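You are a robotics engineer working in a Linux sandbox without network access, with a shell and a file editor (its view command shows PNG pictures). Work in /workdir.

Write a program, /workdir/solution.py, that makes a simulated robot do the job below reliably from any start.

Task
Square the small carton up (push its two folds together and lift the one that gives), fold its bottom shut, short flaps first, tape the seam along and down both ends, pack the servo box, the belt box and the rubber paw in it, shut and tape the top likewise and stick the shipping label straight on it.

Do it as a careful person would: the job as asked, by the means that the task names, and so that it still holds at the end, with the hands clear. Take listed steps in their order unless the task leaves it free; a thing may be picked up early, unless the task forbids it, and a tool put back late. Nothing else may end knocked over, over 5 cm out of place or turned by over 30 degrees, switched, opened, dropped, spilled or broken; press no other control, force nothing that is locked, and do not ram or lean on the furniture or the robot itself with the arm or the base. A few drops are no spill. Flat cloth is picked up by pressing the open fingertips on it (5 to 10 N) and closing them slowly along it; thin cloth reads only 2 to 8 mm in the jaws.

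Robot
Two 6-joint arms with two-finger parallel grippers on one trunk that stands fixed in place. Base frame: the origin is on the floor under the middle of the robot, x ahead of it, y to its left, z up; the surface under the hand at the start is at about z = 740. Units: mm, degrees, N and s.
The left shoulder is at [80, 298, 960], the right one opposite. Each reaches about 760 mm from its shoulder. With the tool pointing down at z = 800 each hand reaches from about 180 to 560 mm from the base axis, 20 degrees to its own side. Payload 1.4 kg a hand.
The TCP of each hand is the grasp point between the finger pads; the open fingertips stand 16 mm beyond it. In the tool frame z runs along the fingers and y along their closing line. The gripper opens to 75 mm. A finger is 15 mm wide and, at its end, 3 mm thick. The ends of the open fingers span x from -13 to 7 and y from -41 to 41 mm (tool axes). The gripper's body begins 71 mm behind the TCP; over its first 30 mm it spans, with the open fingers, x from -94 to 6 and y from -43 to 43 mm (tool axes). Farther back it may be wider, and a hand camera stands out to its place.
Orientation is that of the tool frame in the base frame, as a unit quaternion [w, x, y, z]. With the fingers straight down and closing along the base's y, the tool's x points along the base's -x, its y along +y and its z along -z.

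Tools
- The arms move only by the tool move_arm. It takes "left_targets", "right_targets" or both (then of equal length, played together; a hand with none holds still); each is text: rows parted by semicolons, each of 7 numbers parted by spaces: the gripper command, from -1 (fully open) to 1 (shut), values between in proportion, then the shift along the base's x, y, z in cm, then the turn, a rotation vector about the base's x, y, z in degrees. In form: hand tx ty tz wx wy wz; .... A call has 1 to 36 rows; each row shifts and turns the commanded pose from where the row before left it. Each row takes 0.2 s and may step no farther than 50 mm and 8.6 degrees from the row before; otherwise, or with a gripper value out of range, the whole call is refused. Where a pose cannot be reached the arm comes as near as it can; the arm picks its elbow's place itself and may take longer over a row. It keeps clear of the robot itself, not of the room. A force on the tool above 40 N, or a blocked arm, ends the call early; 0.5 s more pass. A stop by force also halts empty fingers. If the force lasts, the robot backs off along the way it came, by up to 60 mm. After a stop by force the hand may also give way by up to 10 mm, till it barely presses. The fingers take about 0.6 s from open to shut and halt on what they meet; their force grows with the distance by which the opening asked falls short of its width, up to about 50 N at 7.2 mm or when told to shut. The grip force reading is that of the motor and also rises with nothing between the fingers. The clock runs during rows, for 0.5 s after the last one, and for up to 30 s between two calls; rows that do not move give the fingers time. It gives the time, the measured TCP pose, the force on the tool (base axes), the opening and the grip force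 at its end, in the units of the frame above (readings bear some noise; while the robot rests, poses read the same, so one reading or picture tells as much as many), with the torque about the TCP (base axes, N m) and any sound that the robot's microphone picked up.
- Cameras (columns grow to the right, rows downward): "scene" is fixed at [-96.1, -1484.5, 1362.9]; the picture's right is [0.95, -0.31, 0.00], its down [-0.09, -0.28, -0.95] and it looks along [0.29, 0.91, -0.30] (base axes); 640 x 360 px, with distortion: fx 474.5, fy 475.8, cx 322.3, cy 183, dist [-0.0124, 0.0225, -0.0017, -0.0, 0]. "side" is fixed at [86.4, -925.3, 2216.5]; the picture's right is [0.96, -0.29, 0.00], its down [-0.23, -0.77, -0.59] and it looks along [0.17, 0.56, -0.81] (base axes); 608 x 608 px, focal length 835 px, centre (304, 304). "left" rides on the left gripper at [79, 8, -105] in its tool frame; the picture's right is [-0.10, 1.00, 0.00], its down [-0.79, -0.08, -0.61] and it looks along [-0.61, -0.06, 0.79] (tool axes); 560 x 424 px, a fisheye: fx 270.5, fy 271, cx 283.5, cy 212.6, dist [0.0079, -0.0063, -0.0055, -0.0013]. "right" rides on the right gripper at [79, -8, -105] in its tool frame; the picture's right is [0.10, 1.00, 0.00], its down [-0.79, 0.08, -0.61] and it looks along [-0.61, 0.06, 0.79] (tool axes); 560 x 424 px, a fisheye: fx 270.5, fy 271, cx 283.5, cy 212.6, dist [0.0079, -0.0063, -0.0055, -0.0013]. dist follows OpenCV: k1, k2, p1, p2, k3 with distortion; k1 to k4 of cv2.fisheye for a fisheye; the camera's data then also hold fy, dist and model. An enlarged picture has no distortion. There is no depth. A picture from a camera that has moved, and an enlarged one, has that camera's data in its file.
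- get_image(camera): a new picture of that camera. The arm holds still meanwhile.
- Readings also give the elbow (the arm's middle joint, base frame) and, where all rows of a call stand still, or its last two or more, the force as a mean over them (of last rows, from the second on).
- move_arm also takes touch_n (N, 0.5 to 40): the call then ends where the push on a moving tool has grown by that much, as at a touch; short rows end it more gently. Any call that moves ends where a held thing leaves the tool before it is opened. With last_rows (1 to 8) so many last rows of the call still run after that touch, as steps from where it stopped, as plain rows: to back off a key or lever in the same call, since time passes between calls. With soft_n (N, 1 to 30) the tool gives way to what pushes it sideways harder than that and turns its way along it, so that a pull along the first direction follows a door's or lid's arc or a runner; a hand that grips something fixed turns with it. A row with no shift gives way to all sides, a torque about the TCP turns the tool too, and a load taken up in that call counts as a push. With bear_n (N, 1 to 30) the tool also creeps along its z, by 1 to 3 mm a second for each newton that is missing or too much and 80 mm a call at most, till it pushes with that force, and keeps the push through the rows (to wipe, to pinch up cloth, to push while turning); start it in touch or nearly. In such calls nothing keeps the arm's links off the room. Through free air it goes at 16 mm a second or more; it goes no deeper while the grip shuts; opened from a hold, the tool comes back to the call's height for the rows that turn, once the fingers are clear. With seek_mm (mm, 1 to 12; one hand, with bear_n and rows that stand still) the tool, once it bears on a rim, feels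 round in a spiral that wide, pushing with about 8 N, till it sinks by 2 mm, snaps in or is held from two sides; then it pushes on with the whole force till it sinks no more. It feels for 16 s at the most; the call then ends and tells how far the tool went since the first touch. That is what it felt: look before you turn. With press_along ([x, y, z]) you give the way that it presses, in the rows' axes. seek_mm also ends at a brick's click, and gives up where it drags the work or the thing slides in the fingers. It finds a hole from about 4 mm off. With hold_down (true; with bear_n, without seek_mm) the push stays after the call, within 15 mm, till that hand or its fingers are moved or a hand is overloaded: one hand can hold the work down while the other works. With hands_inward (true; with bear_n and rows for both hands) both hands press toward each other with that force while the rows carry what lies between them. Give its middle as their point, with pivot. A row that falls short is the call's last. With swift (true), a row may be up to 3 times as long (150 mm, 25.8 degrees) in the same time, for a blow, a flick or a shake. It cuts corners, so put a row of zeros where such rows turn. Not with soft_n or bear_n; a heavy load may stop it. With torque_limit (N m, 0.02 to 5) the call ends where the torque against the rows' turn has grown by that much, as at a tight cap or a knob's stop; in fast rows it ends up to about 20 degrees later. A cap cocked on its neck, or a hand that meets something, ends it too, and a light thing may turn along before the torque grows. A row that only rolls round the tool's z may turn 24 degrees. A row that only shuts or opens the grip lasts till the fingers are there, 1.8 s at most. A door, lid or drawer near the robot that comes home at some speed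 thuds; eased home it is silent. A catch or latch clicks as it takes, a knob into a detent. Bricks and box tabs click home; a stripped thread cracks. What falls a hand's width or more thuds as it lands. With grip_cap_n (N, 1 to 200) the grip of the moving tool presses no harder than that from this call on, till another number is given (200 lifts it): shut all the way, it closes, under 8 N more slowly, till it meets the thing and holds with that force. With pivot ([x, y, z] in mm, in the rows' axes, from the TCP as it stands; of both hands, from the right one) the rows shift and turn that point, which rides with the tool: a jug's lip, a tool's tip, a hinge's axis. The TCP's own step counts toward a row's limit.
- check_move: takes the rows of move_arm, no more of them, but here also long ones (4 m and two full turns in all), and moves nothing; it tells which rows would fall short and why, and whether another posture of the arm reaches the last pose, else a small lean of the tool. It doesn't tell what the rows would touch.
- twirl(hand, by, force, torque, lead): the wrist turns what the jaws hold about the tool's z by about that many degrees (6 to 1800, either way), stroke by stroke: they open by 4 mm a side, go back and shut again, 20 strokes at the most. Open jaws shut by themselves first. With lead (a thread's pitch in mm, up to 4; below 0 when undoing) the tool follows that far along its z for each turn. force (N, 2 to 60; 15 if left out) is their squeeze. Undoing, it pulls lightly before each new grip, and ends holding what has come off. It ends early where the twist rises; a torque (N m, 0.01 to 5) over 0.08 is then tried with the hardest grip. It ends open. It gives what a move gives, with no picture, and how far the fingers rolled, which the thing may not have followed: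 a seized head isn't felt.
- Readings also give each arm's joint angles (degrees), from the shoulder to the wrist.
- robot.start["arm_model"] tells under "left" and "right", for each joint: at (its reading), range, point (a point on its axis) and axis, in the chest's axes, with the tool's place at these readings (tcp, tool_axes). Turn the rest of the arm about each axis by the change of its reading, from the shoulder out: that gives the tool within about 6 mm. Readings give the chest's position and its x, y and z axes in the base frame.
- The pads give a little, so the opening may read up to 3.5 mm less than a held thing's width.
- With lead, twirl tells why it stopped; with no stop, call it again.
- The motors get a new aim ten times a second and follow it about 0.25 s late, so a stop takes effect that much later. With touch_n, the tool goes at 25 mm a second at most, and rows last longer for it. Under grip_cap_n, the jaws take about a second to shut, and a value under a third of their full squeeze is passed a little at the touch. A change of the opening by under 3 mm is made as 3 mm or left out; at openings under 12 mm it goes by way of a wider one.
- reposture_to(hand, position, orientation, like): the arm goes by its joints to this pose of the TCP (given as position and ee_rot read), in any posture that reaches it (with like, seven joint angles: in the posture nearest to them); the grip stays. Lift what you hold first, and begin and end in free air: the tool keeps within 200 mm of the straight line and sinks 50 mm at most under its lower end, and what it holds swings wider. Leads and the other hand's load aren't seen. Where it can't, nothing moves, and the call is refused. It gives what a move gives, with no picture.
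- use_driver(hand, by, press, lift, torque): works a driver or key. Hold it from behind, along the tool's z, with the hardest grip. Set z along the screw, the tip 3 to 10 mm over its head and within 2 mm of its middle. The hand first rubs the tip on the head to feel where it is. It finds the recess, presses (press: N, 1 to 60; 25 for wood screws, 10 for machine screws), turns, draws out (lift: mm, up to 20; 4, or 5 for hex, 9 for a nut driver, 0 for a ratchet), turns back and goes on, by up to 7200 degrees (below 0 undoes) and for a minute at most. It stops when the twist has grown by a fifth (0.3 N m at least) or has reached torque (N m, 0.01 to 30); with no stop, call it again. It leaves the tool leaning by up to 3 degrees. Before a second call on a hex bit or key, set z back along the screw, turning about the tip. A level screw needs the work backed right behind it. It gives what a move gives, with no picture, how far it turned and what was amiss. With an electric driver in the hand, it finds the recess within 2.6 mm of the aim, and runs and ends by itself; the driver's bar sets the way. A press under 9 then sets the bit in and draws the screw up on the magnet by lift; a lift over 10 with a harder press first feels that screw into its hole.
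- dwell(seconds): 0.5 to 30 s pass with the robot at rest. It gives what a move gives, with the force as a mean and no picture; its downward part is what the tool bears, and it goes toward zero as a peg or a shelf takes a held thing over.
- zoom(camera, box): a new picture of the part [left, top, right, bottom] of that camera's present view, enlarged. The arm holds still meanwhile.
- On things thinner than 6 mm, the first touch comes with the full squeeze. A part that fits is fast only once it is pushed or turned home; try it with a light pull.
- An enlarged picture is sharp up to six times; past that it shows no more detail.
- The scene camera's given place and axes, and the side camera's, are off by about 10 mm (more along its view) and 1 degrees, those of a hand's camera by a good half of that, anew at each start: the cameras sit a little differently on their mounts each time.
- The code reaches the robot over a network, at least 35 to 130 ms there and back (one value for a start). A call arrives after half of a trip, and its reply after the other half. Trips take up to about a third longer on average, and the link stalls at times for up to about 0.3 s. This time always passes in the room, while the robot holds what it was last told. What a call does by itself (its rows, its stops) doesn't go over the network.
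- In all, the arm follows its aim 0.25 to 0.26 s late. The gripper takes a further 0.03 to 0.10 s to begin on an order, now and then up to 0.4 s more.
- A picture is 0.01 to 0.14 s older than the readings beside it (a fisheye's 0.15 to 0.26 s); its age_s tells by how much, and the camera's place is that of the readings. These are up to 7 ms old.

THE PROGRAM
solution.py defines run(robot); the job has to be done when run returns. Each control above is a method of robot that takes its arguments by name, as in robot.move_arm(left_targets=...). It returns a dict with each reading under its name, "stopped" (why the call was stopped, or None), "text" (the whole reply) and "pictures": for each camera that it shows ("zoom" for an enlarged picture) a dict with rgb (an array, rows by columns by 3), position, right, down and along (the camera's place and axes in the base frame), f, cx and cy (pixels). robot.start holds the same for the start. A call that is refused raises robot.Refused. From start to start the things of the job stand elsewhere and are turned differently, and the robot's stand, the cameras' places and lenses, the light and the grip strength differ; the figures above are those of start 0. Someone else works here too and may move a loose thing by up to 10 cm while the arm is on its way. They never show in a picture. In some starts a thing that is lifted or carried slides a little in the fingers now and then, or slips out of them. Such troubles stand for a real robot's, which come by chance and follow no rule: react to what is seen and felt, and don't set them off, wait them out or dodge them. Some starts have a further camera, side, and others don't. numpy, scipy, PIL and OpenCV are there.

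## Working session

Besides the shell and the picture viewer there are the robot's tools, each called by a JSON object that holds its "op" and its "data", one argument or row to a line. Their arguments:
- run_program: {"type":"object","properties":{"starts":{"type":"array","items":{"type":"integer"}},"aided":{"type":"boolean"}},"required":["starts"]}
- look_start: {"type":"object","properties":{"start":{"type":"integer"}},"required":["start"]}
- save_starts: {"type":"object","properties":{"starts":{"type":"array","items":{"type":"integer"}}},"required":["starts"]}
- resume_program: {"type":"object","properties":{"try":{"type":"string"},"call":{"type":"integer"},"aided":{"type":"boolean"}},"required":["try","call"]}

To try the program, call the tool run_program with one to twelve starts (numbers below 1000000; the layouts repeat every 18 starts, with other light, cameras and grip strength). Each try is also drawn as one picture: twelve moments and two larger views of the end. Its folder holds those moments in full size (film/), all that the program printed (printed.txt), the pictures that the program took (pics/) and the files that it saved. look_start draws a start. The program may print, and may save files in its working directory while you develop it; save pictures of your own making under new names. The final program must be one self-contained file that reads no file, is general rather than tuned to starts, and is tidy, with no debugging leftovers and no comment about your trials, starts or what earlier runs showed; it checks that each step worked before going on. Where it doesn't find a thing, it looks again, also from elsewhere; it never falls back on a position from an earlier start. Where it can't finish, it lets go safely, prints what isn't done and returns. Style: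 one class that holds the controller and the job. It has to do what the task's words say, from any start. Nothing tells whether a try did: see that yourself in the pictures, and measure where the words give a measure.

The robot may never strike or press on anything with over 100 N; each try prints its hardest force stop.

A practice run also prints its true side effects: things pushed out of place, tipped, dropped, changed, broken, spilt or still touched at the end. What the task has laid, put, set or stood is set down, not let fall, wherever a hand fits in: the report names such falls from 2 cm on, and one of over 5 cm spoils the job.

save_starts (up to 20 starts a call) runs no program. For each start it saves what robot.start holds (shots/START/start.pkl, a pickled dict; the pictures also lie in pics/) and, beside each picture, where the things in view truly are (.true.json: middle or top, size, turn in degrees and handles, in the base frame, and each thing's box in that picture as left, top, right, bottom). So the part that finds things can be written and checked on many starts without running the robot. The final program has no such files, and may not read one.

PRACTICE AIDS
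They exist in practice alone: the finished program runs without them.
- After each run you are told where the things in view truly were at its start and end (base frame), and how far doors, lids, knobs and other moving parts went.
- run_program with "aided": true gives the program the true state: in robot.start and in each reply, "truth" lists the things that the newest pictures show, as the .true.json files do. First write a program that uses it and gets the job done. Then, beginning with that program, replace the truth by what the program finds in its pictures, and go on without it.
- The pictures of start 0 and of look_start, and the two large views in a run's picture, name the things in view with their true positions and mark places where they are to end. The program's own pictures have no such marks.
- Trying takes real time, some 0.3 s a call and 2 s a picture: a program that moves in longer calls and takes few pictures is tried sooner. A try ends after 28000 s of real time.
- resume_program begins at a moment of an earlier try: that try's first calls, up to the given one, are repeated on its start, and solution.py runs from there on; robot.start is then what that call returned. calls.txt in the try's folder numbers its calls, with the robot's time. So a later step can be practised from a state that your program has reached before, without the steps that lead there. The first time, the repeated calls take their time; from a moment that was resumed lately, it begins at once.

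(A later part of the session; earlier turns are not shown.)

View /workdir/v/a.png

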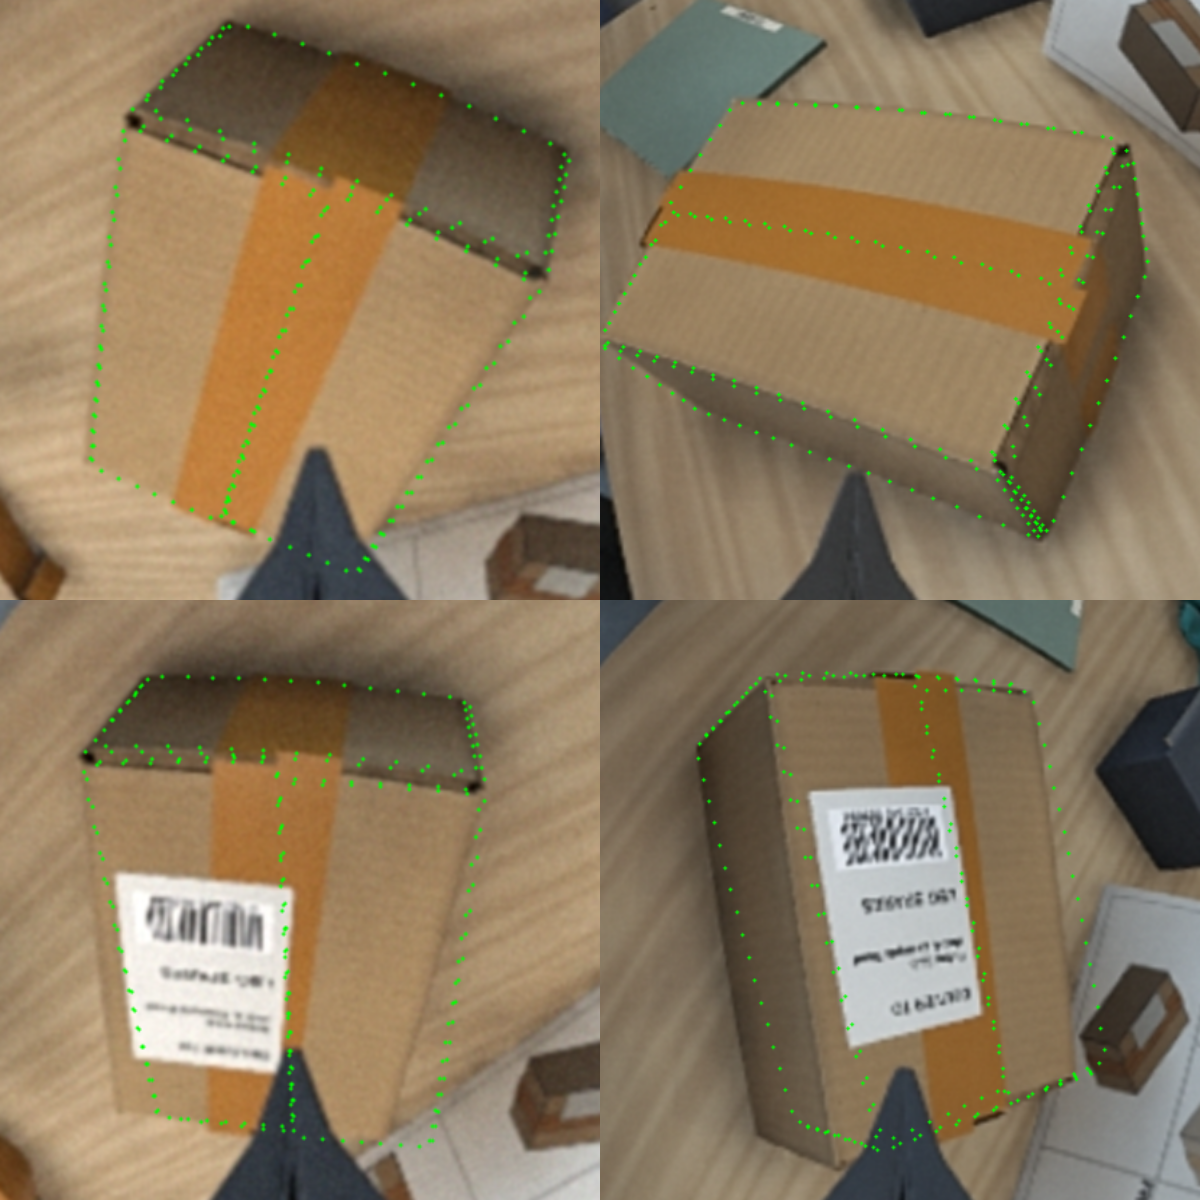

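```bash
cd /workdir; ls; wc -l src/*.py
```

```text
c.py
dev.py
devx.py
dry.py
dryx.py
geo.py
lib.py
m.sh
mk.py
mont.py
n.sh
off.py
old
pics
runs
shots
solution.py
src
start0
sub.py
t1.py
t2.py
t3.py
t4.py
t5.py
t6.py
t7.py
t8.py
t9.py
top.py
txt.py
v
x1.py
x2.py
   82 src/a_head.py
  280 src/b_math.py
  289 src/c_shapes.py
  278 src/d_arm.py
  205 src/e_see.py
  708 src/f_job.py
 1842 total
```

```bash
cd /workdir; cat src/a_head.py src/b_math.py src/c_shapes.py
```

```text
"""Make up, pack, tape and label a small carton with a two-armed robot.

The arms are soft and read their poses some millimetres wrong. So the job begins with a survey, in which
the hand cameras calibrate the arms and map the table. From then on each step looks, acts and looks again.
Units are mm, degrees and N, and places are given in the base frame unless they say otherwise.
"""
from collections import namedtuple
from types import SimpleNamespace

import cv2
import numpy as np
from scipy.linalg import block_diag
from scipy.spatial.distance import cdist
from scipy.spatial.transform import Rotation

X, Y, Z = np.eye(3)
ZERO = np.zeros(3)
TABLE = 740.0

# The robot
HANDS = ('left', 'right')
SIDE = {'left': -1, 'right': 1}
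OTHER = {'left': 'right', 'right': 'left'}
SHOULDER = {'left': np.array([60.0, 300, 960]), 'right': np.array([60.0, -300, 960])}
SHOULDER_LINK, UPPER_ARM, FOREARM, WRIST_LINK, ELBOW_BEND = 20.0, 264.0, 252.25, 74.0, 13.76
WRIST_TO_TCP = np.array([44.0, 0, 166.3])
JOINT_RANGE = np.array([[-148, 173], [-88, 118], [ELBOW_BEND + 19, 175], [-88, 88], [2, 178], [-118, 118]])
STIFFNESS = np.array([80, 80, 80, 11.5, 11.5, 11.5])    # N m per radian at the motors
PLAY = np.array([0, 0.04, 0.12, 0.35, 1.0, 0])          # degrees per N m that the motors do not read
HOME = np.array([-10, 12, 95, 68, 90, -10])
OPEN, SHUT = 75.0, 0.0
TIP = np.array([0, 0, 16.0])
CAMERA = np.array([79.0, 0, -105])
GAZE = np.array([-0.3, 0, 0.954])                       # the line of sight that the fingers leave free
SURVEY_JOINTS = np.array([[0, 19, 106, 49, 131, -84], [27, 15, 119, 1, 99, -86], [24, 42, 60, 77, 78, -93],
                          [31, 40, 89, 76, 144, -101], [62, 14, 131, 62, 143, 3], [51, 31, 78, 72, 93, 103],
                          [19, 26, 93, 52, 53, 77], [-6, 16, 107, 56, 49, 78], [-31, 10, 140, -15, 43, 101]])

MAP_STEP = 5.0
MAP_X, MAP_Y = np.arange(150, 800, MAP_STEP), np.arange(-780, 500, MAP_STEP)

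# The carton: inner size, the heights of its walls (the short ones are lower), and its flaps
LENGTH, WIDTH, CARD, FLAP = 220.0, 150.0, 3.5, 76.0
HINGES = np.array([44.0, 44, 48, 48])    # from the middle of the walls at -x, +x, -y and +y
CREASE_MOMENTS = (300.0, 300, 420, 420)    # N mm
SHORT, LONG = (0, 1), (3, 2)    # the flaps that the left and the right hand fold

# The tape gun as it lies on its side, with x from its handle to its roller
HUB = np.array([37.0, 11, 29])
HANDLE = np.array([-90.0, -15, 29])
ROLLER = np.array([143.0, -45, 29])
GUN_CENTRE, GUN_WEIGHT = np.array([15.0, -5, 26]), 5.0

# The things to pack lie on a board about as thick as the carton's floor, and the label on a feeder
BOARD, FEEDER = TABLE + 8, TABLE + 75
LABEL_Y = -28.0    # where the label goes, from the seam

SURE = 0.16    # the least score at which a fit of the carton's edges is believed

# The carton's heading while it is folded and taped, and while it is packed
WORK_YAW, PACK_YAW = -39.0, -132.0

Pose = namedtuple('Pose', 'p R')
Box = namedtuple('Box', 'p R half')
# The tool's point `tip` is to be at p and to exert force and moment there; along `gives` it goes where the work lets it.
Aim = namedtuple('Aim', 'p R tip force moment gives', defaults=(TIP, ZERO, ZERO, ZERO))

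# The carton's middle and heading, the angle between its walls, the fold of the flaps at the end that is worked on,
# whether it lies on a long wall, whether its other end is shut, and whether the end that is worked on is taped.
Carton = namedtuple('Carton', 'x y yaw wall flaps lying shut taped', defaults=(False,))
# A thing's parts for many guesses at once: their middles, their half axes as columns, and which of them are round.
Solids = namedtuple('Solids', 'centres halves round')

# A small thing: the measure of its colour and the levels of that to try, its size, and its corners for a size.
Thing = namedtuple('Thing', 'name measure levels size corners')
# Where a thing was seen: the frame of its underside, and its size as it lies.
Sight = namedtuple('Sight', 'p R size')
# Where a thing goes in the carton, how far from its middle it is gripped, and how the tool leans along and across it.
Berth = namedtuple('Berth', 'x y offset lean tilt')

TRUNK_BEAM = Box(np.array([60.0, 0, 821]), np.eye(3), np.array([100, 400, 36]))


# ---------------------------------------------------------------------------------------------------- geometry

def vec(*values):
    return np.array(values, float)


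def stack(*parts):
    """Join arrays of like or broadcastable shape along a new last axis."""
    return np.stack(np.broadcast_arrays(*parts), -1).astype(float)


def norm(v):
    return np.linalg.norm(v, axis=-1)


def unit(v):
    return v / (norm(v)[..., None] + 1e-12)


def dot(a, b):
    return (a * b).sum(-1)


def sind(angle):
    return np.sin(np.radians(angle))


def cosd(angle):
    return np.cos(np.radians(angle))


def atand(y, x):
    return np.degrees(np.arctan2(y, x))


def wrap(angle, period=360):
    return (angle + period / 2) % period - period / 2


def heading(angle):
    return stack(cosd(angle), sind(angle), 0)


def mix(a, b, angle):
    """The direction that lies `angle` from a toward b, which is square to it."""
    return cosd(angle)[..., None] * a + sind(angle)[..., None] * b


def spin(axis, angle):
    return turned(np.outer(angle, unit(axis))).reshape(np.shape(angle) + (3, 3))


def turned(rotation_vector):
    return Rotation.from_rotvec(rotation_vector, degrees=True).as_matrix()


def rotvec(R):
    return Rotation.from_matrix(R).as_rotvec(degrees=True)


def axes(z, x):
    """The orientation with this z axis whose x axis is nearest to x."""
    z = unit(z)
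    x = unit(x - z * dot(x, z)[..., None])
    return stack(x, np.cross(z, x), z)


def jaw_axes(z, closing, camera_side):
    """The tool orientation with its fingers along z, closing along that line, the camera toward that side."""
    x = np.cross(closing, z)
    return axes(z, x if x @ camera_side > 0 else -x)


def on_table(x, y, yaw):
    return Pose(vec(x, y, TABLE), spin(Z, yaw))


def at(frame, x, y, z):
    return frame.p + stack(x, y, z) @ frame.R.T


def way(frame, x, y, z):
    return frame.R @ vec(x, y, z)


def local(frame, points):
    return (points - frame.p) @ frame.R


def yaw_of(frame):
    return atand(frame.R[1, 0], frame.R[0, 0])


def grid(*ranges):
    """All combinations of the given values, one in each row."""
    return stack(*np.meshgrid(*ranges, indexing='ij')).reshape(-1, len(ranges))


def box_gap(box, centres, radii):
    """How far the nearest of some spheres is from a box."""
    beyond = np.abs(local(box, centres)) - box.half
    return (norm(np.maximum(beyond, 0)) + np.minimum(beyond.max(-1), 0) - radii).min(-1)


# -------------------------------------------------------------------------------------------------- kinematics

def forward(hand, q):
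    """The tool's pose and each joint's place and axis at the joint angles q, for one posture or many."""
    side = SIDE[hand]
    turn, shoulder, elbow, pitch, swing, roll = np.moveaxis(np.asarray(q, float), -1, 0)
    out, across = heading(side * turn), heading(side * turn + 90)
    first = SHOULDER[hand] + 0 * out
    second = first + SHOULDER_LINK * out
    third = second + UPPER_ARM * mix(Z, out, shoulder)
    fourth = third + FOREARM * mix(Z, out, shoulder + elbow - ELBOW_BEND)
    last_link = mix(Z, out, shoulder + elbow + pitch)
    wrist = fourth + WRIST_LINK * last_link
    hinge = np.cross(across, last_link)
    z = mix(last_link, across, side * (90 - swing))
    x = mix(hinge, np.cross(z, hinge), side * roll)
    R = stack(x, np.cross(z, x), z)
    places = np.stack([first, second, third, fourth, wrist, wrist], -2)
    directions = np.stack([side * Z + 0 * out, across, across, across, side * hinge, side * z], -2)
    return Pose(wrist + R @ WRIST_TO_TCP, R), places, directions


def inverse(hand, pose):
    """The joint angles for one tool pose or many, and the degrees that are left to the nearest limit."""
    side = SIDE[hand]
    x, z = pose.R[..., 0], pose.R[..., 2]
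    wrist = pose.p - pose.R @ WRIST_TO_TCP - SHOULDER[hand]
    turn = atand(wrist[..., 1], wrist[..., 0])
    out, across = heading(turn), heading(turn + 90)
    slope = atand(dot(z, out), z[..., 2]) % 360
    last_link = mix(Z, out, slope)
    span = wrist - WRIST_LINK * last_link - SHOULDER_LINK * out
    cosine = (dot(span, span) - UPPER_ARM ** 2 - FOREARM ** 2) / (2 * UPPER_ARM * FOREARM)
    bend = np.degrees(np.arccos(np.clip(cosine, -1, 1)))
    shoulder = atand(dot(span, out), span[..., 2]) - atand(FOREARM * sind(bend), UPPER_ARM + FOREARM * cosd(bend))
    hinge = np.cross(across, last_link)
    q = stack(side * turn, shoulder, bend + ELBOW_BEND, slope - shoulder - bend - ELBOW_BEND,
              90 - side * atand(dot(z, across), dot(z, last_link)), side * atand(dot(np.cross(hinge, x), z), dot(hinge, x)))
    margin = np.minimum(q - JOINT_RANGE[:, 0], JOINT_RANGE[:, 1] - q).min(-1)
    return q, margin - 500 * np.maximum(cosine - 1, 0)


def shifted(hand, pose, change):
    """The pose that results when the joints turn by change(tool pose, joint places, joint axes)."""
    q = inverse(hand, pose)[0]
    before, places, directions = forward(hand, q)
    after = forward(hand, q + change(before, places, directions))[0]
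    return Pose(pose.p + after.p - before.p, after.R @ before.R.T @ pose.R)


def droop(tool, places, directions):
    """The degrees by which each joint gives under the arm's own weight, unseen by its motor."""
    centres = [places[1:3].mean(0), places[2:4].mean(0), places[3], places[4], at(tool, -44, 0, -100)]
    moments = np.cross(np.array(centres) - places[:, None], -9.81e-3 * Z)
    return PLAY * dot(np.triu(np.tile([1.0, 1.0, 0.4, 0.35, 0.8], (6, 1)), -1), dot(moments, directions[:, None]))


def loaded(hand, pose, point, force, moment):
    """The pose to command so that the soft arm, standing at `pose`, exerts a force at `point` and a moment."""
    def wind_up(_, places, directions):
        return np.degrees(dot(directions, np.cross(point - places, force) / 1000 + moment) / STIFFNESS)
    return shifted(hand, pose, wind_up)


def arm_spheres(hand, q, opening, load=()):
    """Centres and radii of spheres that cover an arm, its hand and the load's spheres (in tool axes)."""
    tool, places, directions = forward(hand, q)
    fingers = [(x, side * (opening / 2 + y), z, r) for side in (-1, 1) for x, y, z, r in
               ((1, 2, 10, 7), (-3, 4, -5, 11), (-7, 8, -25, 16), (-8, 14, -50, 17), (-38, 10, -50, 17))]
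    body = [(x, y, -84, 22) for x in (-74, -44, -14) for y in (-30, 0, 30)]
    rest = [(-44, 0, -122, 34), (15, 0, -112, 12), (48, 0, -112, 12), (84, -8 * SIDE[hand], -112, 19)]
    held = np.array(fingers + body + rest + list(load), float)
    centres = [tool.p[..., None, :] + held[:, :3] @ np.swapaxes(tool.R, -1, -2)]
    for joint, count in ((1, 6), (2, 7), (3, 3)):
        share = np.linspace(0, 1, count)[:, None]
        centres.append((1 - share) * places[..., [joint], :] + share * places[..., [joint + 1], :])
    centres.append(places[..., [4], :] - 45 * SIDE[hand] * directions[..., [4], :])
    return np.concatenate(centres, -2), np.r_[held[:, 3], np.full(17, 38.0)]


# ----------------------------------------------------------------------------------------------------- cameras

def distort(lens, angle):
    k, square = lens.dist, angle * angle
    return 1 + square * (k[0] + square * (k[1] + square * (k[2] + square * k[3])))


def pixels(lens, points):
    """Where a fisheye lens shows points that are given in its own axes."""
    radius = np.hypot(points[..., 0], points[..., 1]) + 1e-9
    angle = np.arctan2(radius, points[..., 2])
    return points[..., :2] * (angle * distort(lens, angle) / radius)[..., None] * lens.focal + lens.centre


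def bearings(lens, uv):
    """The directions, in the camera's own axes, in which pixels look."""
    flat = (uv - lens.centre) / lens.focal
    angle = radius = norm(flat) + 1e-9
    for _ in range(6):
        angle = radius / distort(lens, angle)
    return stack(*np.moveaxis(flat, -1, 0) * np.sin(angle) / radius, np.cos(angle))


def project(view, points):
    return pixels(view, local(view, points))


def on_level(view, uv, height):
    """The points at the given height that pixels show."""
    rays = bearings(view, uv) @ view.R.T
    return view.p + rays * ((height - view.p[2]) / rays[..., 2:])


def sample(image, uv):
    """An image's values at any array of pixel places; zero outside it."""
    flat = uv.reshape(-1, 2).astype(np.float32)
    padded = np.pad(flat, ((0, -len(flat) % 512), (0, 0))).reshape(-1, 512, 2)
    values = cv2.remap(image, padded, None, cv2.INTER_LINEAR)
    return values.reshape(-1, *image.shape[2:])[:len(flat)].reshape(uv.shape[:-1] + image.shape[2:])


def feature_tracks(views):
    """Lists of (view number, pixel) that show one and the same feature."""
    sift = cv2.SIFT_create(2000, contrastThreshold=0.012)
    found = []
    for view in views:
        keys, looks = sift.detectAndCompute(cv2.cvtColor(view.rgb, cv2.COLOR_RGB2GRAY), view.clear)
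        uv = np.array([key.pt for key in keys]) - 0.25
        found.append((uv, np.sqrt(looks / looks.sum(1, keepdims=True)), bearings(view, uv)))
    parent = {}

    def root(item):
        while parent.setdefault(item, item) != item:
            item = parent[item]
        return item

    for i, (_, looks_i, rays_i) in enumerate(found):
        for j, (_, looks_j, rays_j) in enumerate(found[:i]):
            likeness = looks_i @ looks_j.T
            planes = np.cross(unit(views[i].p - views[j].p), rays_i @ views[i].R.T)
            likeness[np.abs(planes @ views[j].R @ rays_j.T) > 0.15] = 0
            a, b = np.arange(len(likeness)), likeness.argmax(1)
            best, mutual = likeness[a, b], likeness.argmax(0)[b] == a
            likeness[a, b] = 0
            keep = mutual & (1 - best < 0.6 * (1 - likeness.max(1)))
            a, b = a[keep], b[keep]
            if len(a) < 12:
                continue
            agree = cv2.findEssentialMat(rays_i[a, :2] / rays_i[a, 2:], rays_j[b, :2] / rays_j[b, 2:], np.eye(3),
                                         cv2.RANSAC, 0.999, 1 / views[i].focal[0])[1]
            if agree is not None and agree.sum() >= 12:
                for m, n in zip(a[agree.ravel() > 0], b[agree.ravel() > 0]):
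                    parent[root((i, m))] = root((j, n))
    tracks = {}
    for item in list(parent):
        tracks.setdefault(root(item), []).append(item)
    return [[(i, found[i][0][k]) for i, k in track] for track in tracks.values()
            if len({i for i, _ in track}) == len(track)]


def sum_by(index, values, count):
    total = np.zeros((count,) + values.shape[1:])
    np.add.at(total, index, values)
    return total


def triangulate(eyes, rays, point_of, count):
    """The points where bundles of rays meet, and which of them lie sensibly in front of their cameras."""
    square = np.eye(3) - rays[:, :, None] * rays[:, None, :]
    points = np.linalg.solve(sum_by(point_of, square, count) + 1e-9 * np.eye(3),
                             sum_by(point_of, square @ eyes[..., None], count))[..., 0]
    seen = points[point_of] - eyes
    wrong = (dot(unit(seen), rays) < 0.95) | (norm(seen) < 120) | (norm(seen) > 4000)
    return points, np.bincount(point_of, wrong, count) == 0


# ------------------------------------------------------------------------------------------ shapes in pictures

def tint_of(rgb):
    """Log brightness, log red over green and log green over blue: the last two hardly change in shadow."""
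    red, green, blue = np.moveaxis(np.log(cv2.GaussianBlur(rgb.astype(np.float32), (0, 0), 0.9) + 10), -1, 0)
    return stack((red + green + blue) / 3, red - green, green - blue).astype(np.float32)


def ramp(value, low, high):
    """From -1 at `low` to 1 at `high`, and no farther."""
    return np.clip(2 * (value - low) / (high - low) - 1, -1, 1)


def warmth(tint):
    return tint[..., 1] + tint[..., 2]


def rosiness(tint):
    return tint[..., 1] - tint[..., 2]


def looks_card(tint):
    """These tests tell from -1 to 1 how well a tint, less the table's own, fits a material."""
    return np.minimum(ramp(warmth(tint), -0.05, 0.15), ramp(rosiness(tint), 0.4, 0.2))


def looks_brown(tint):
    return np.minimum(ramp(warmth(tint), -0.3, -0.12), ramp(np.abs(rosiness(tint)), 0.45, 0.25))


def looks_red(tint):
    return ramp(rosiness(tint), 0.3, 0.7)


def blueness(tint):
    return -tint[..., 2]


def blackness(tint):
    return -tint[..., 0] - 3 * np.maximum(np.abs(rosiness(tint) - 0.05) - 0.15, 0)


def whiteness(tint):
    return tint[..., 0] - np.maximum(warmth(tint) + 0.25, 0)


def edge_maps(view):
    """For eight directions across an edge, how clear such an edge is at each pixel, from 0 to 1."""
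    du, dv = (cv2.Sobel(view.tint * np.float32([1, 3, 3]), -1, *order) for order in ((1, 0), (0, 1)))
    uu, uv, vv = dot(du, du), dot(du, dv), dot(dv, dv)
    total = uu + vv + 1e-9
    peak = cv2.dilate(total, np.ones((3, 3))) + 5 * np.median(total[view.clear > 0])
    strength = np.where(view.clear > 0, total / peak, 0)
    return [(strength * ((uu * cosd(a) ** 2 + uv * sind(2 * a) + vv * sind(a) ** 2) / total) ** 3).astype(np.float32)
            for a in np.arange(8) * 22.5]


def blurred_edges(views, blur):
    for view in views:
        view.edges = getattr(view, 'edges', None) or edge_maps(view)
    return [np.vstack([cv2.GaussianBlur(edges, (0, 0), blur) for edges in view.edges]) for view in views]


def outline(solids):
    """Samples along the edges of one set of solids: their part, and their place and direction in its half axes."""
    samples = []
    for part, (halves, is_round) in enumerate(zip(solids.halves, solids.round)):
        size = 2 * norm(halves.T)
        if is_round:
            angles = np.linspace(0, 360, int(size[0] / 3), endpoint=False)
            samples += [(part, heading(angle) + Z, heading(angle + 90)) for angle in angles]
            continue
        for axis in np.flatnonzero(size > 8):
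            count = int(size[axis] / 14) + 2
            samples += [(part, np.roll(place, axis), np.eye(3)[axis])
                        for place in grid((2 * np.arange(count) + 1) / count - 1, (-1, 1), (-1, 1))]
    return tuple(map(np.array, zip(*samples)))


def spots(solids, parts, places):
    return solids.centres[..., parts, :] + np.einsum('...nij,nj->...ni', solids.halves[..., parts, :, :], places)


def unhidden(solids, points, eye):
    """Which points none of the solids hides from the eye."""
    into = np.linalg.inv(solids.halves * np.where(solids.round[:, None], (0.8, 0.8, 1), 1)[:, None])
    start = np.einsum('bij,nbj->nbi', into, (points + 0.5 * unit(eye - points))[:, None] - solids.centres)
    along = np.einsum('bij,nj->nbi', into, eye - points) + 1e-9
    ends = np.sort([(-0.999 - start) / along, (0.999 - start) / along], axis=0)
    return ~(np.maximum(ends[0].max(-1), 0) < ends[1].min(-1)).any(-1)


def edge_score(views, maps, shape, about):
    """A function that tells for guesses near `about` how well the shape's edges lie on edges in the views.

    Also returns on how many samples it is based.
    """
    solids = shape(about)
    parts, places, directions = outline(solids)
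    points = spots(solids, parts, places)
    onward = points + unit(np.einsum('nij,nj->ni', solids.halves[parts], directions))
    shown = []
    for view, image in zip(views, maps):
        uv = project(view, points)
        seen = unhidden(solids, points, view.p) & (sample(view.clear, uv) > 0)
        du, dv = (project(view, onward) - uv)[seen].T
        rows = np.round(atand(du, -dv) / 22.5) % 8 * len(view.clear)
        shown.append((view, image, seen, stack(0, rows)))
    count = max(10, sum(seen.sum() for _, _, seen, _ in shown))

    def score(guesses):
        everywhere = spots(shape(guesses), parts, places)
        total = sum(sample(image, np.clip(project(view, everywhere[..., seen, :]), 0, np.flip(view.clear.shape) - 1)
                           + shift).sum(-1) for view, image, seen, shift in shown if seen.any())
        return (total + np.zeros(guesses.shape[:-1])) / count
    return score, count


def colour_score(views, images, shape, about):
    """A function that tells for guesses how well the shape's parts lie on its colour in the views."""
    halves = shape(about).halves
    inner = np.array([[0.7, 0.7, 0.7], [-0.7, -0.7, 0.7], [0.7, -0.7, -0.7], [-0.7, 0.7, -0.7], [0, 0, 0]])
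    parts, places = np.repeat(np.arange(len(halves)), len(inner)), np.tile(inner, (len(halves), 1))

    def score(guesses):
        points = spots(shape(guesses), parts, places)
        return np.mean([sample(image, project(view, points)).mean(-1) for view, image in zip(views, images)], 0)
    return score


def placed(solids, origin, R):
    centres, halves, is_round = solids
    return Solids(origin[..., None, :] + centres @ np.swapaxes(R, -1, -2), R[..., None, :, :] @ halves, np.array(is_round))


def blocks(*parts):
    """Upright solids from rows of middle, size and roundness."""
    return Solids(np.array([part[0] for part in parts], float), np.array([np.diag(part[1]) / 2 for part in parts]),
                  np.array([part[2] for part in parts]))


def standing(solids):
    """The shape of a rigid thing as a function of its x, y, yaw and height above the table."""
    return lambda guess: placed(solids, stack(guess[..., 0], guess[..., 1], TABLE + guess[..., 3]), spin(Z, guess[..., 2]))


GUN_RED = ((HANDLE, (126, 22, 34), False), (HUB, (73, 73, 52), True))
GUN = blocks(*GUN_RED, (HUB, (106, 106, 48), True), (ROLLER, (24, 24, 50), True))
GUN_SPHERES = np.array([[-135, -15, 29, 24], [-100, -15, 29, 24], [-20, -15, 29, 30], [37, 11, 29, 60],
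                        [95, -25, 29, 36], [140, -42, 29, 30]], float)


def gun_grip(x, z, lean, camera_side):
    """The gun's pose in tool axes when its handle is gripped at x and z from above, leaning toward the roller."""
    R = axes(mix(-Z, X, lean), camera_side).T
    return Pose(-R @ vec(x, HANDLE[1], z), R)


CARRY_GRIP, TAPE_GRIP = gun_grip(-58, 22, 30, -X), gun_grip(-42, 22, 15, X)


FLAT = Carton(0, 0, 0, 2.0, np.zeros(4), True, False)
SHEET_RIM = np.vstack([grid(np.linspace(-185, 185, 19), (-124, 124), 0), grid((-185, 185), np.linspace(-104, 104, 11), 0)])


def carton_shape(carton):
    """The carton's walls, working flaps and other flaps as a function of x, y, yaw, wall angle and four folds."""
    def shape(guess):
        wall, folds = guess[..., 3], guess[..., 4:]
        across = heading(wall)
        along = X + 0 * across
        runs = np.stack([across, across, along, along], -2)
        outward = np.stack([heading(wall + 90), heading(wall - 90), 0 * along - Y, 0 * along + Y], -2)
        middles = np.stack([-LENGTH * along, LENGTH * along, -WIDTH * across, WIDTH * across], -2) / 2 + CARD / 2 * outward
        spans = vec(WIDTH, WIDTH, LENGTH, LENGTH)[:, None] / 2
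        centres, halves = [middles], [stack(runs * spans, outward * CARD / 2, HINGES[:, None] * Z)]
        for end, angles in ((Z, folds), (-Z, 0 * folds + 90 * carton.shut)):
            centres.append(middles + HINGES[:, None] * end + FLAP / 2 * mix(end, -outward, angles))
            halves.append(stack(runs * (spans - 3), CARD / 2 * mix(outward, end, angles), FLAP / 2 * mix(end, -outward, angles)))
        height = CARD + WIDTH / 2 * sind(wall) if carton.lying else middle_height(carton)
        return placed((np.concatenate(centres, -2), np.concatenate(halves, -3), [False] * 12),
                      stack(guess[..., 0], guess[..., 1], TABLE + height), spin(Z, guess[..., 2]) @ spin(X, 90 * carton.lying))
    return shape


def middle_height(carton):
    """How high the middle of the standing carton's walls is above the table."""
    return HINGES[-1] + (CARD / 2 if carton.shut else FLAP)


def carton_numbers(carton):
    return np.r_[carton[:4], carton.flaps].astype(float)


def carton_frame(carton):
    return on_table(carton.x, carton.y, carton.yaw)


def carton_box(carton):
    frame, solids = carton_frame(carton), carton_shape(carton)(carton_numbers(carton))
    corners = local(frame, solids.centres[:, None] + grid(*[(-1, 1)] * 3) @ solids.halves.transpose(0, 2, 1)).reshape(-1, 3)
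    return Box(at(frame, *(corners.min(0) + corners.max(0)) / 2), frame.R, np.ptp(corners, axis=0) / 2)



def crease(carton, flap):
    """The middle of the crease of a flap, with the x axis pointing into the carton and z out of its open end."""
    solids = carton_shape(carton)(carton_numbers(carton))
    _, outward, end = solids.halves[flap].T
    return Pose(solids.centres[flap] + end, axes(end, -outward))


def square_frame(carton):
    """The frame on the table that best fits a standing carton whose corners are not quite square."""
    return on_table(carton.x, carton.y, carton.yaw + (carton.wall - 90) / 2)


def top_of(carton):
    """How high the shut end of the standing carton is above the table."""
    return middle_height(carton) + HINGES[-1] + CARD


def tape_shown(view, carton):
    """For places along the seam and down both end walls: 1 where a view shows tape, -1 where it shows none, else 0."""
    frame, end = square_frame(carton), LENGTH / 2 + CARD
    run = np.r_[-end - 30, -end - 15, np.linspace(-100, 100, 9), end + 15, end + 30][:, None]
    points = at(frame, np.clip(run, -end, end), vec(-42, -8, 8, 42), top_of(carton) - np.maximum(np.abs(run) - end, 0))
    normals = np.where(np.abs(run) > end, np.sign(run) * frame.R[:, 0], Z)
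    uv = project(view, points)
    in_view = (sample(view.clear, uv) > 0).all(-1) & (dot(unit(view.p - points[:, 1]), normals) > 0.2)
    return in_view * np.sign(warmth(sample(view.tint, uv)) @ vec(-0.5, 0.5, 0.5, -0.5) - 0.12)


def block_corners(length, width, height):
    return grid((-length / 2, length / 2), (-width / 2, width / 2), (0, height))


DOME = np.vstack([radius * heading(np.arange(0, 360, 20)) + z * Z for radius, z in ((21, 2), (22, 11), (17, 24), (8, 31))])
SERVO = Thing('servo box', rosiness, np.arange(0.2, 1, 0.1), (62, 44, 32), block_corners)
BELT = Thing('belt box', blueness, np.arange(0.1, 0.9, 0.08), (90, 40, 26), block_corners)
PAW = Thing('rubber paw', blackness, np.arange(-5, -2.6, 0.12), (44, 44, 33), lambda *size: DOME)
LABEL = Thing('label', whiteness, np.arange(4.2, 5.6, 0.08), (114, 76, 0), block_corners)
BERTHS = {'servo box': Berth(22, -28, 0, -15, 0), 'belt box': Berth(3, 34, 19, -15, 12), 'rubber paw': Berth(-36, -26, 0, 20, 0)}
COMPASS = heading(np.arange(0, 360, 15))


def fit_outline(view, rim, corners):
    """Lay the shadow that corners cast from the eye over a blob's rim, both in one level plane.

    The corners are given relative to that plane. Returns the x, y and yaw that fit best, and the mean miss.
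    """
    yaws = np.arange(-90, 90, 0.5 if np.ptp(corners[:, 2]) == 0 else 3)
    turned_corners, places = corners @ spin(Z, -yaws), np.tile((rim.min(0) + rim.max(0)) / 2, (len(yaws), 1))
    reach, weight = (rim @ COMPASS.T).max(0), 1
    for _ in range(4):
        rays = places[:, None] + turned_corners - view.p
        miss = reach - ((view.p + rays * (rim[0, 2] - view.p[2]) / rays[..., 2:]) @ COMPASS.T).max(1)
        places += 2 * (weight * miss) @ COMPASS / np.sum(weight + 0 * miss, -1, keepdims=True)
        weight = 1 / (1 + (miss / 4) ** 2)
    misses = np.minimum(np.abs(miss), 6).mean(-1)
    return (*places[misses.argmin(), :2], yaws[misses.argmin()], misses.min())


def blobs_like(view, thing, size, base, tint):
    """Rows of x, y, yaw and miss for all blobs, at all levels of its colour, that are about as large as a thing."""
    measure = np.where(view.clear > 0, thing.measure(tint), -np.inf)
    corners, fits = thing.corners(*size) - size[2] / 2 * Z, [(0, 0, 0, 6)]
    for level in thing.levels:
        mask = cv2.morphologyEx((measure > level).astype(np.uint8), cv2.MORPH_CLOSE, np.ones((3, 3)))
        for contour in cv2.findContours(mask, cv2.RETR_LIST, cv2.CHAIN_APPROX_SIMPLE)[0]:
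            rim = on_level(view, cv2.convexHull(contour)[:, 0], base + size[2] / 2)
            if 0.6 < cv2.contourArea(rim[:, :2].astype(np.float32)) / size[0] / size[1] < 2.4:
                fits.append(fit_outline(view, rim, corners))
    return np.array(fits)


def on_map(field, points):
    return sample(field, stack(points[..., 1] - MAP_Y[0], points[..., 0] - MAP_X[0]) / MAP_STEP)


def spread_over(places, points):
    """Points of a thing on the table, for each of many rows of its x, y and yaw."""
    return stack(places[..., :1], places[..., 1:2], TABLE) + points @ np.swapaxes(spin(Z, places[..., 2]), -1, -2)


def distances(mask):
    """For each cell of a map, how far it is to the nearest cell outside the mask."""
    return MAP_STEP * np.maximum(cv2.distanceTransform(mask, cv2.DIST_L2, 5) - 0.5, 0)
```

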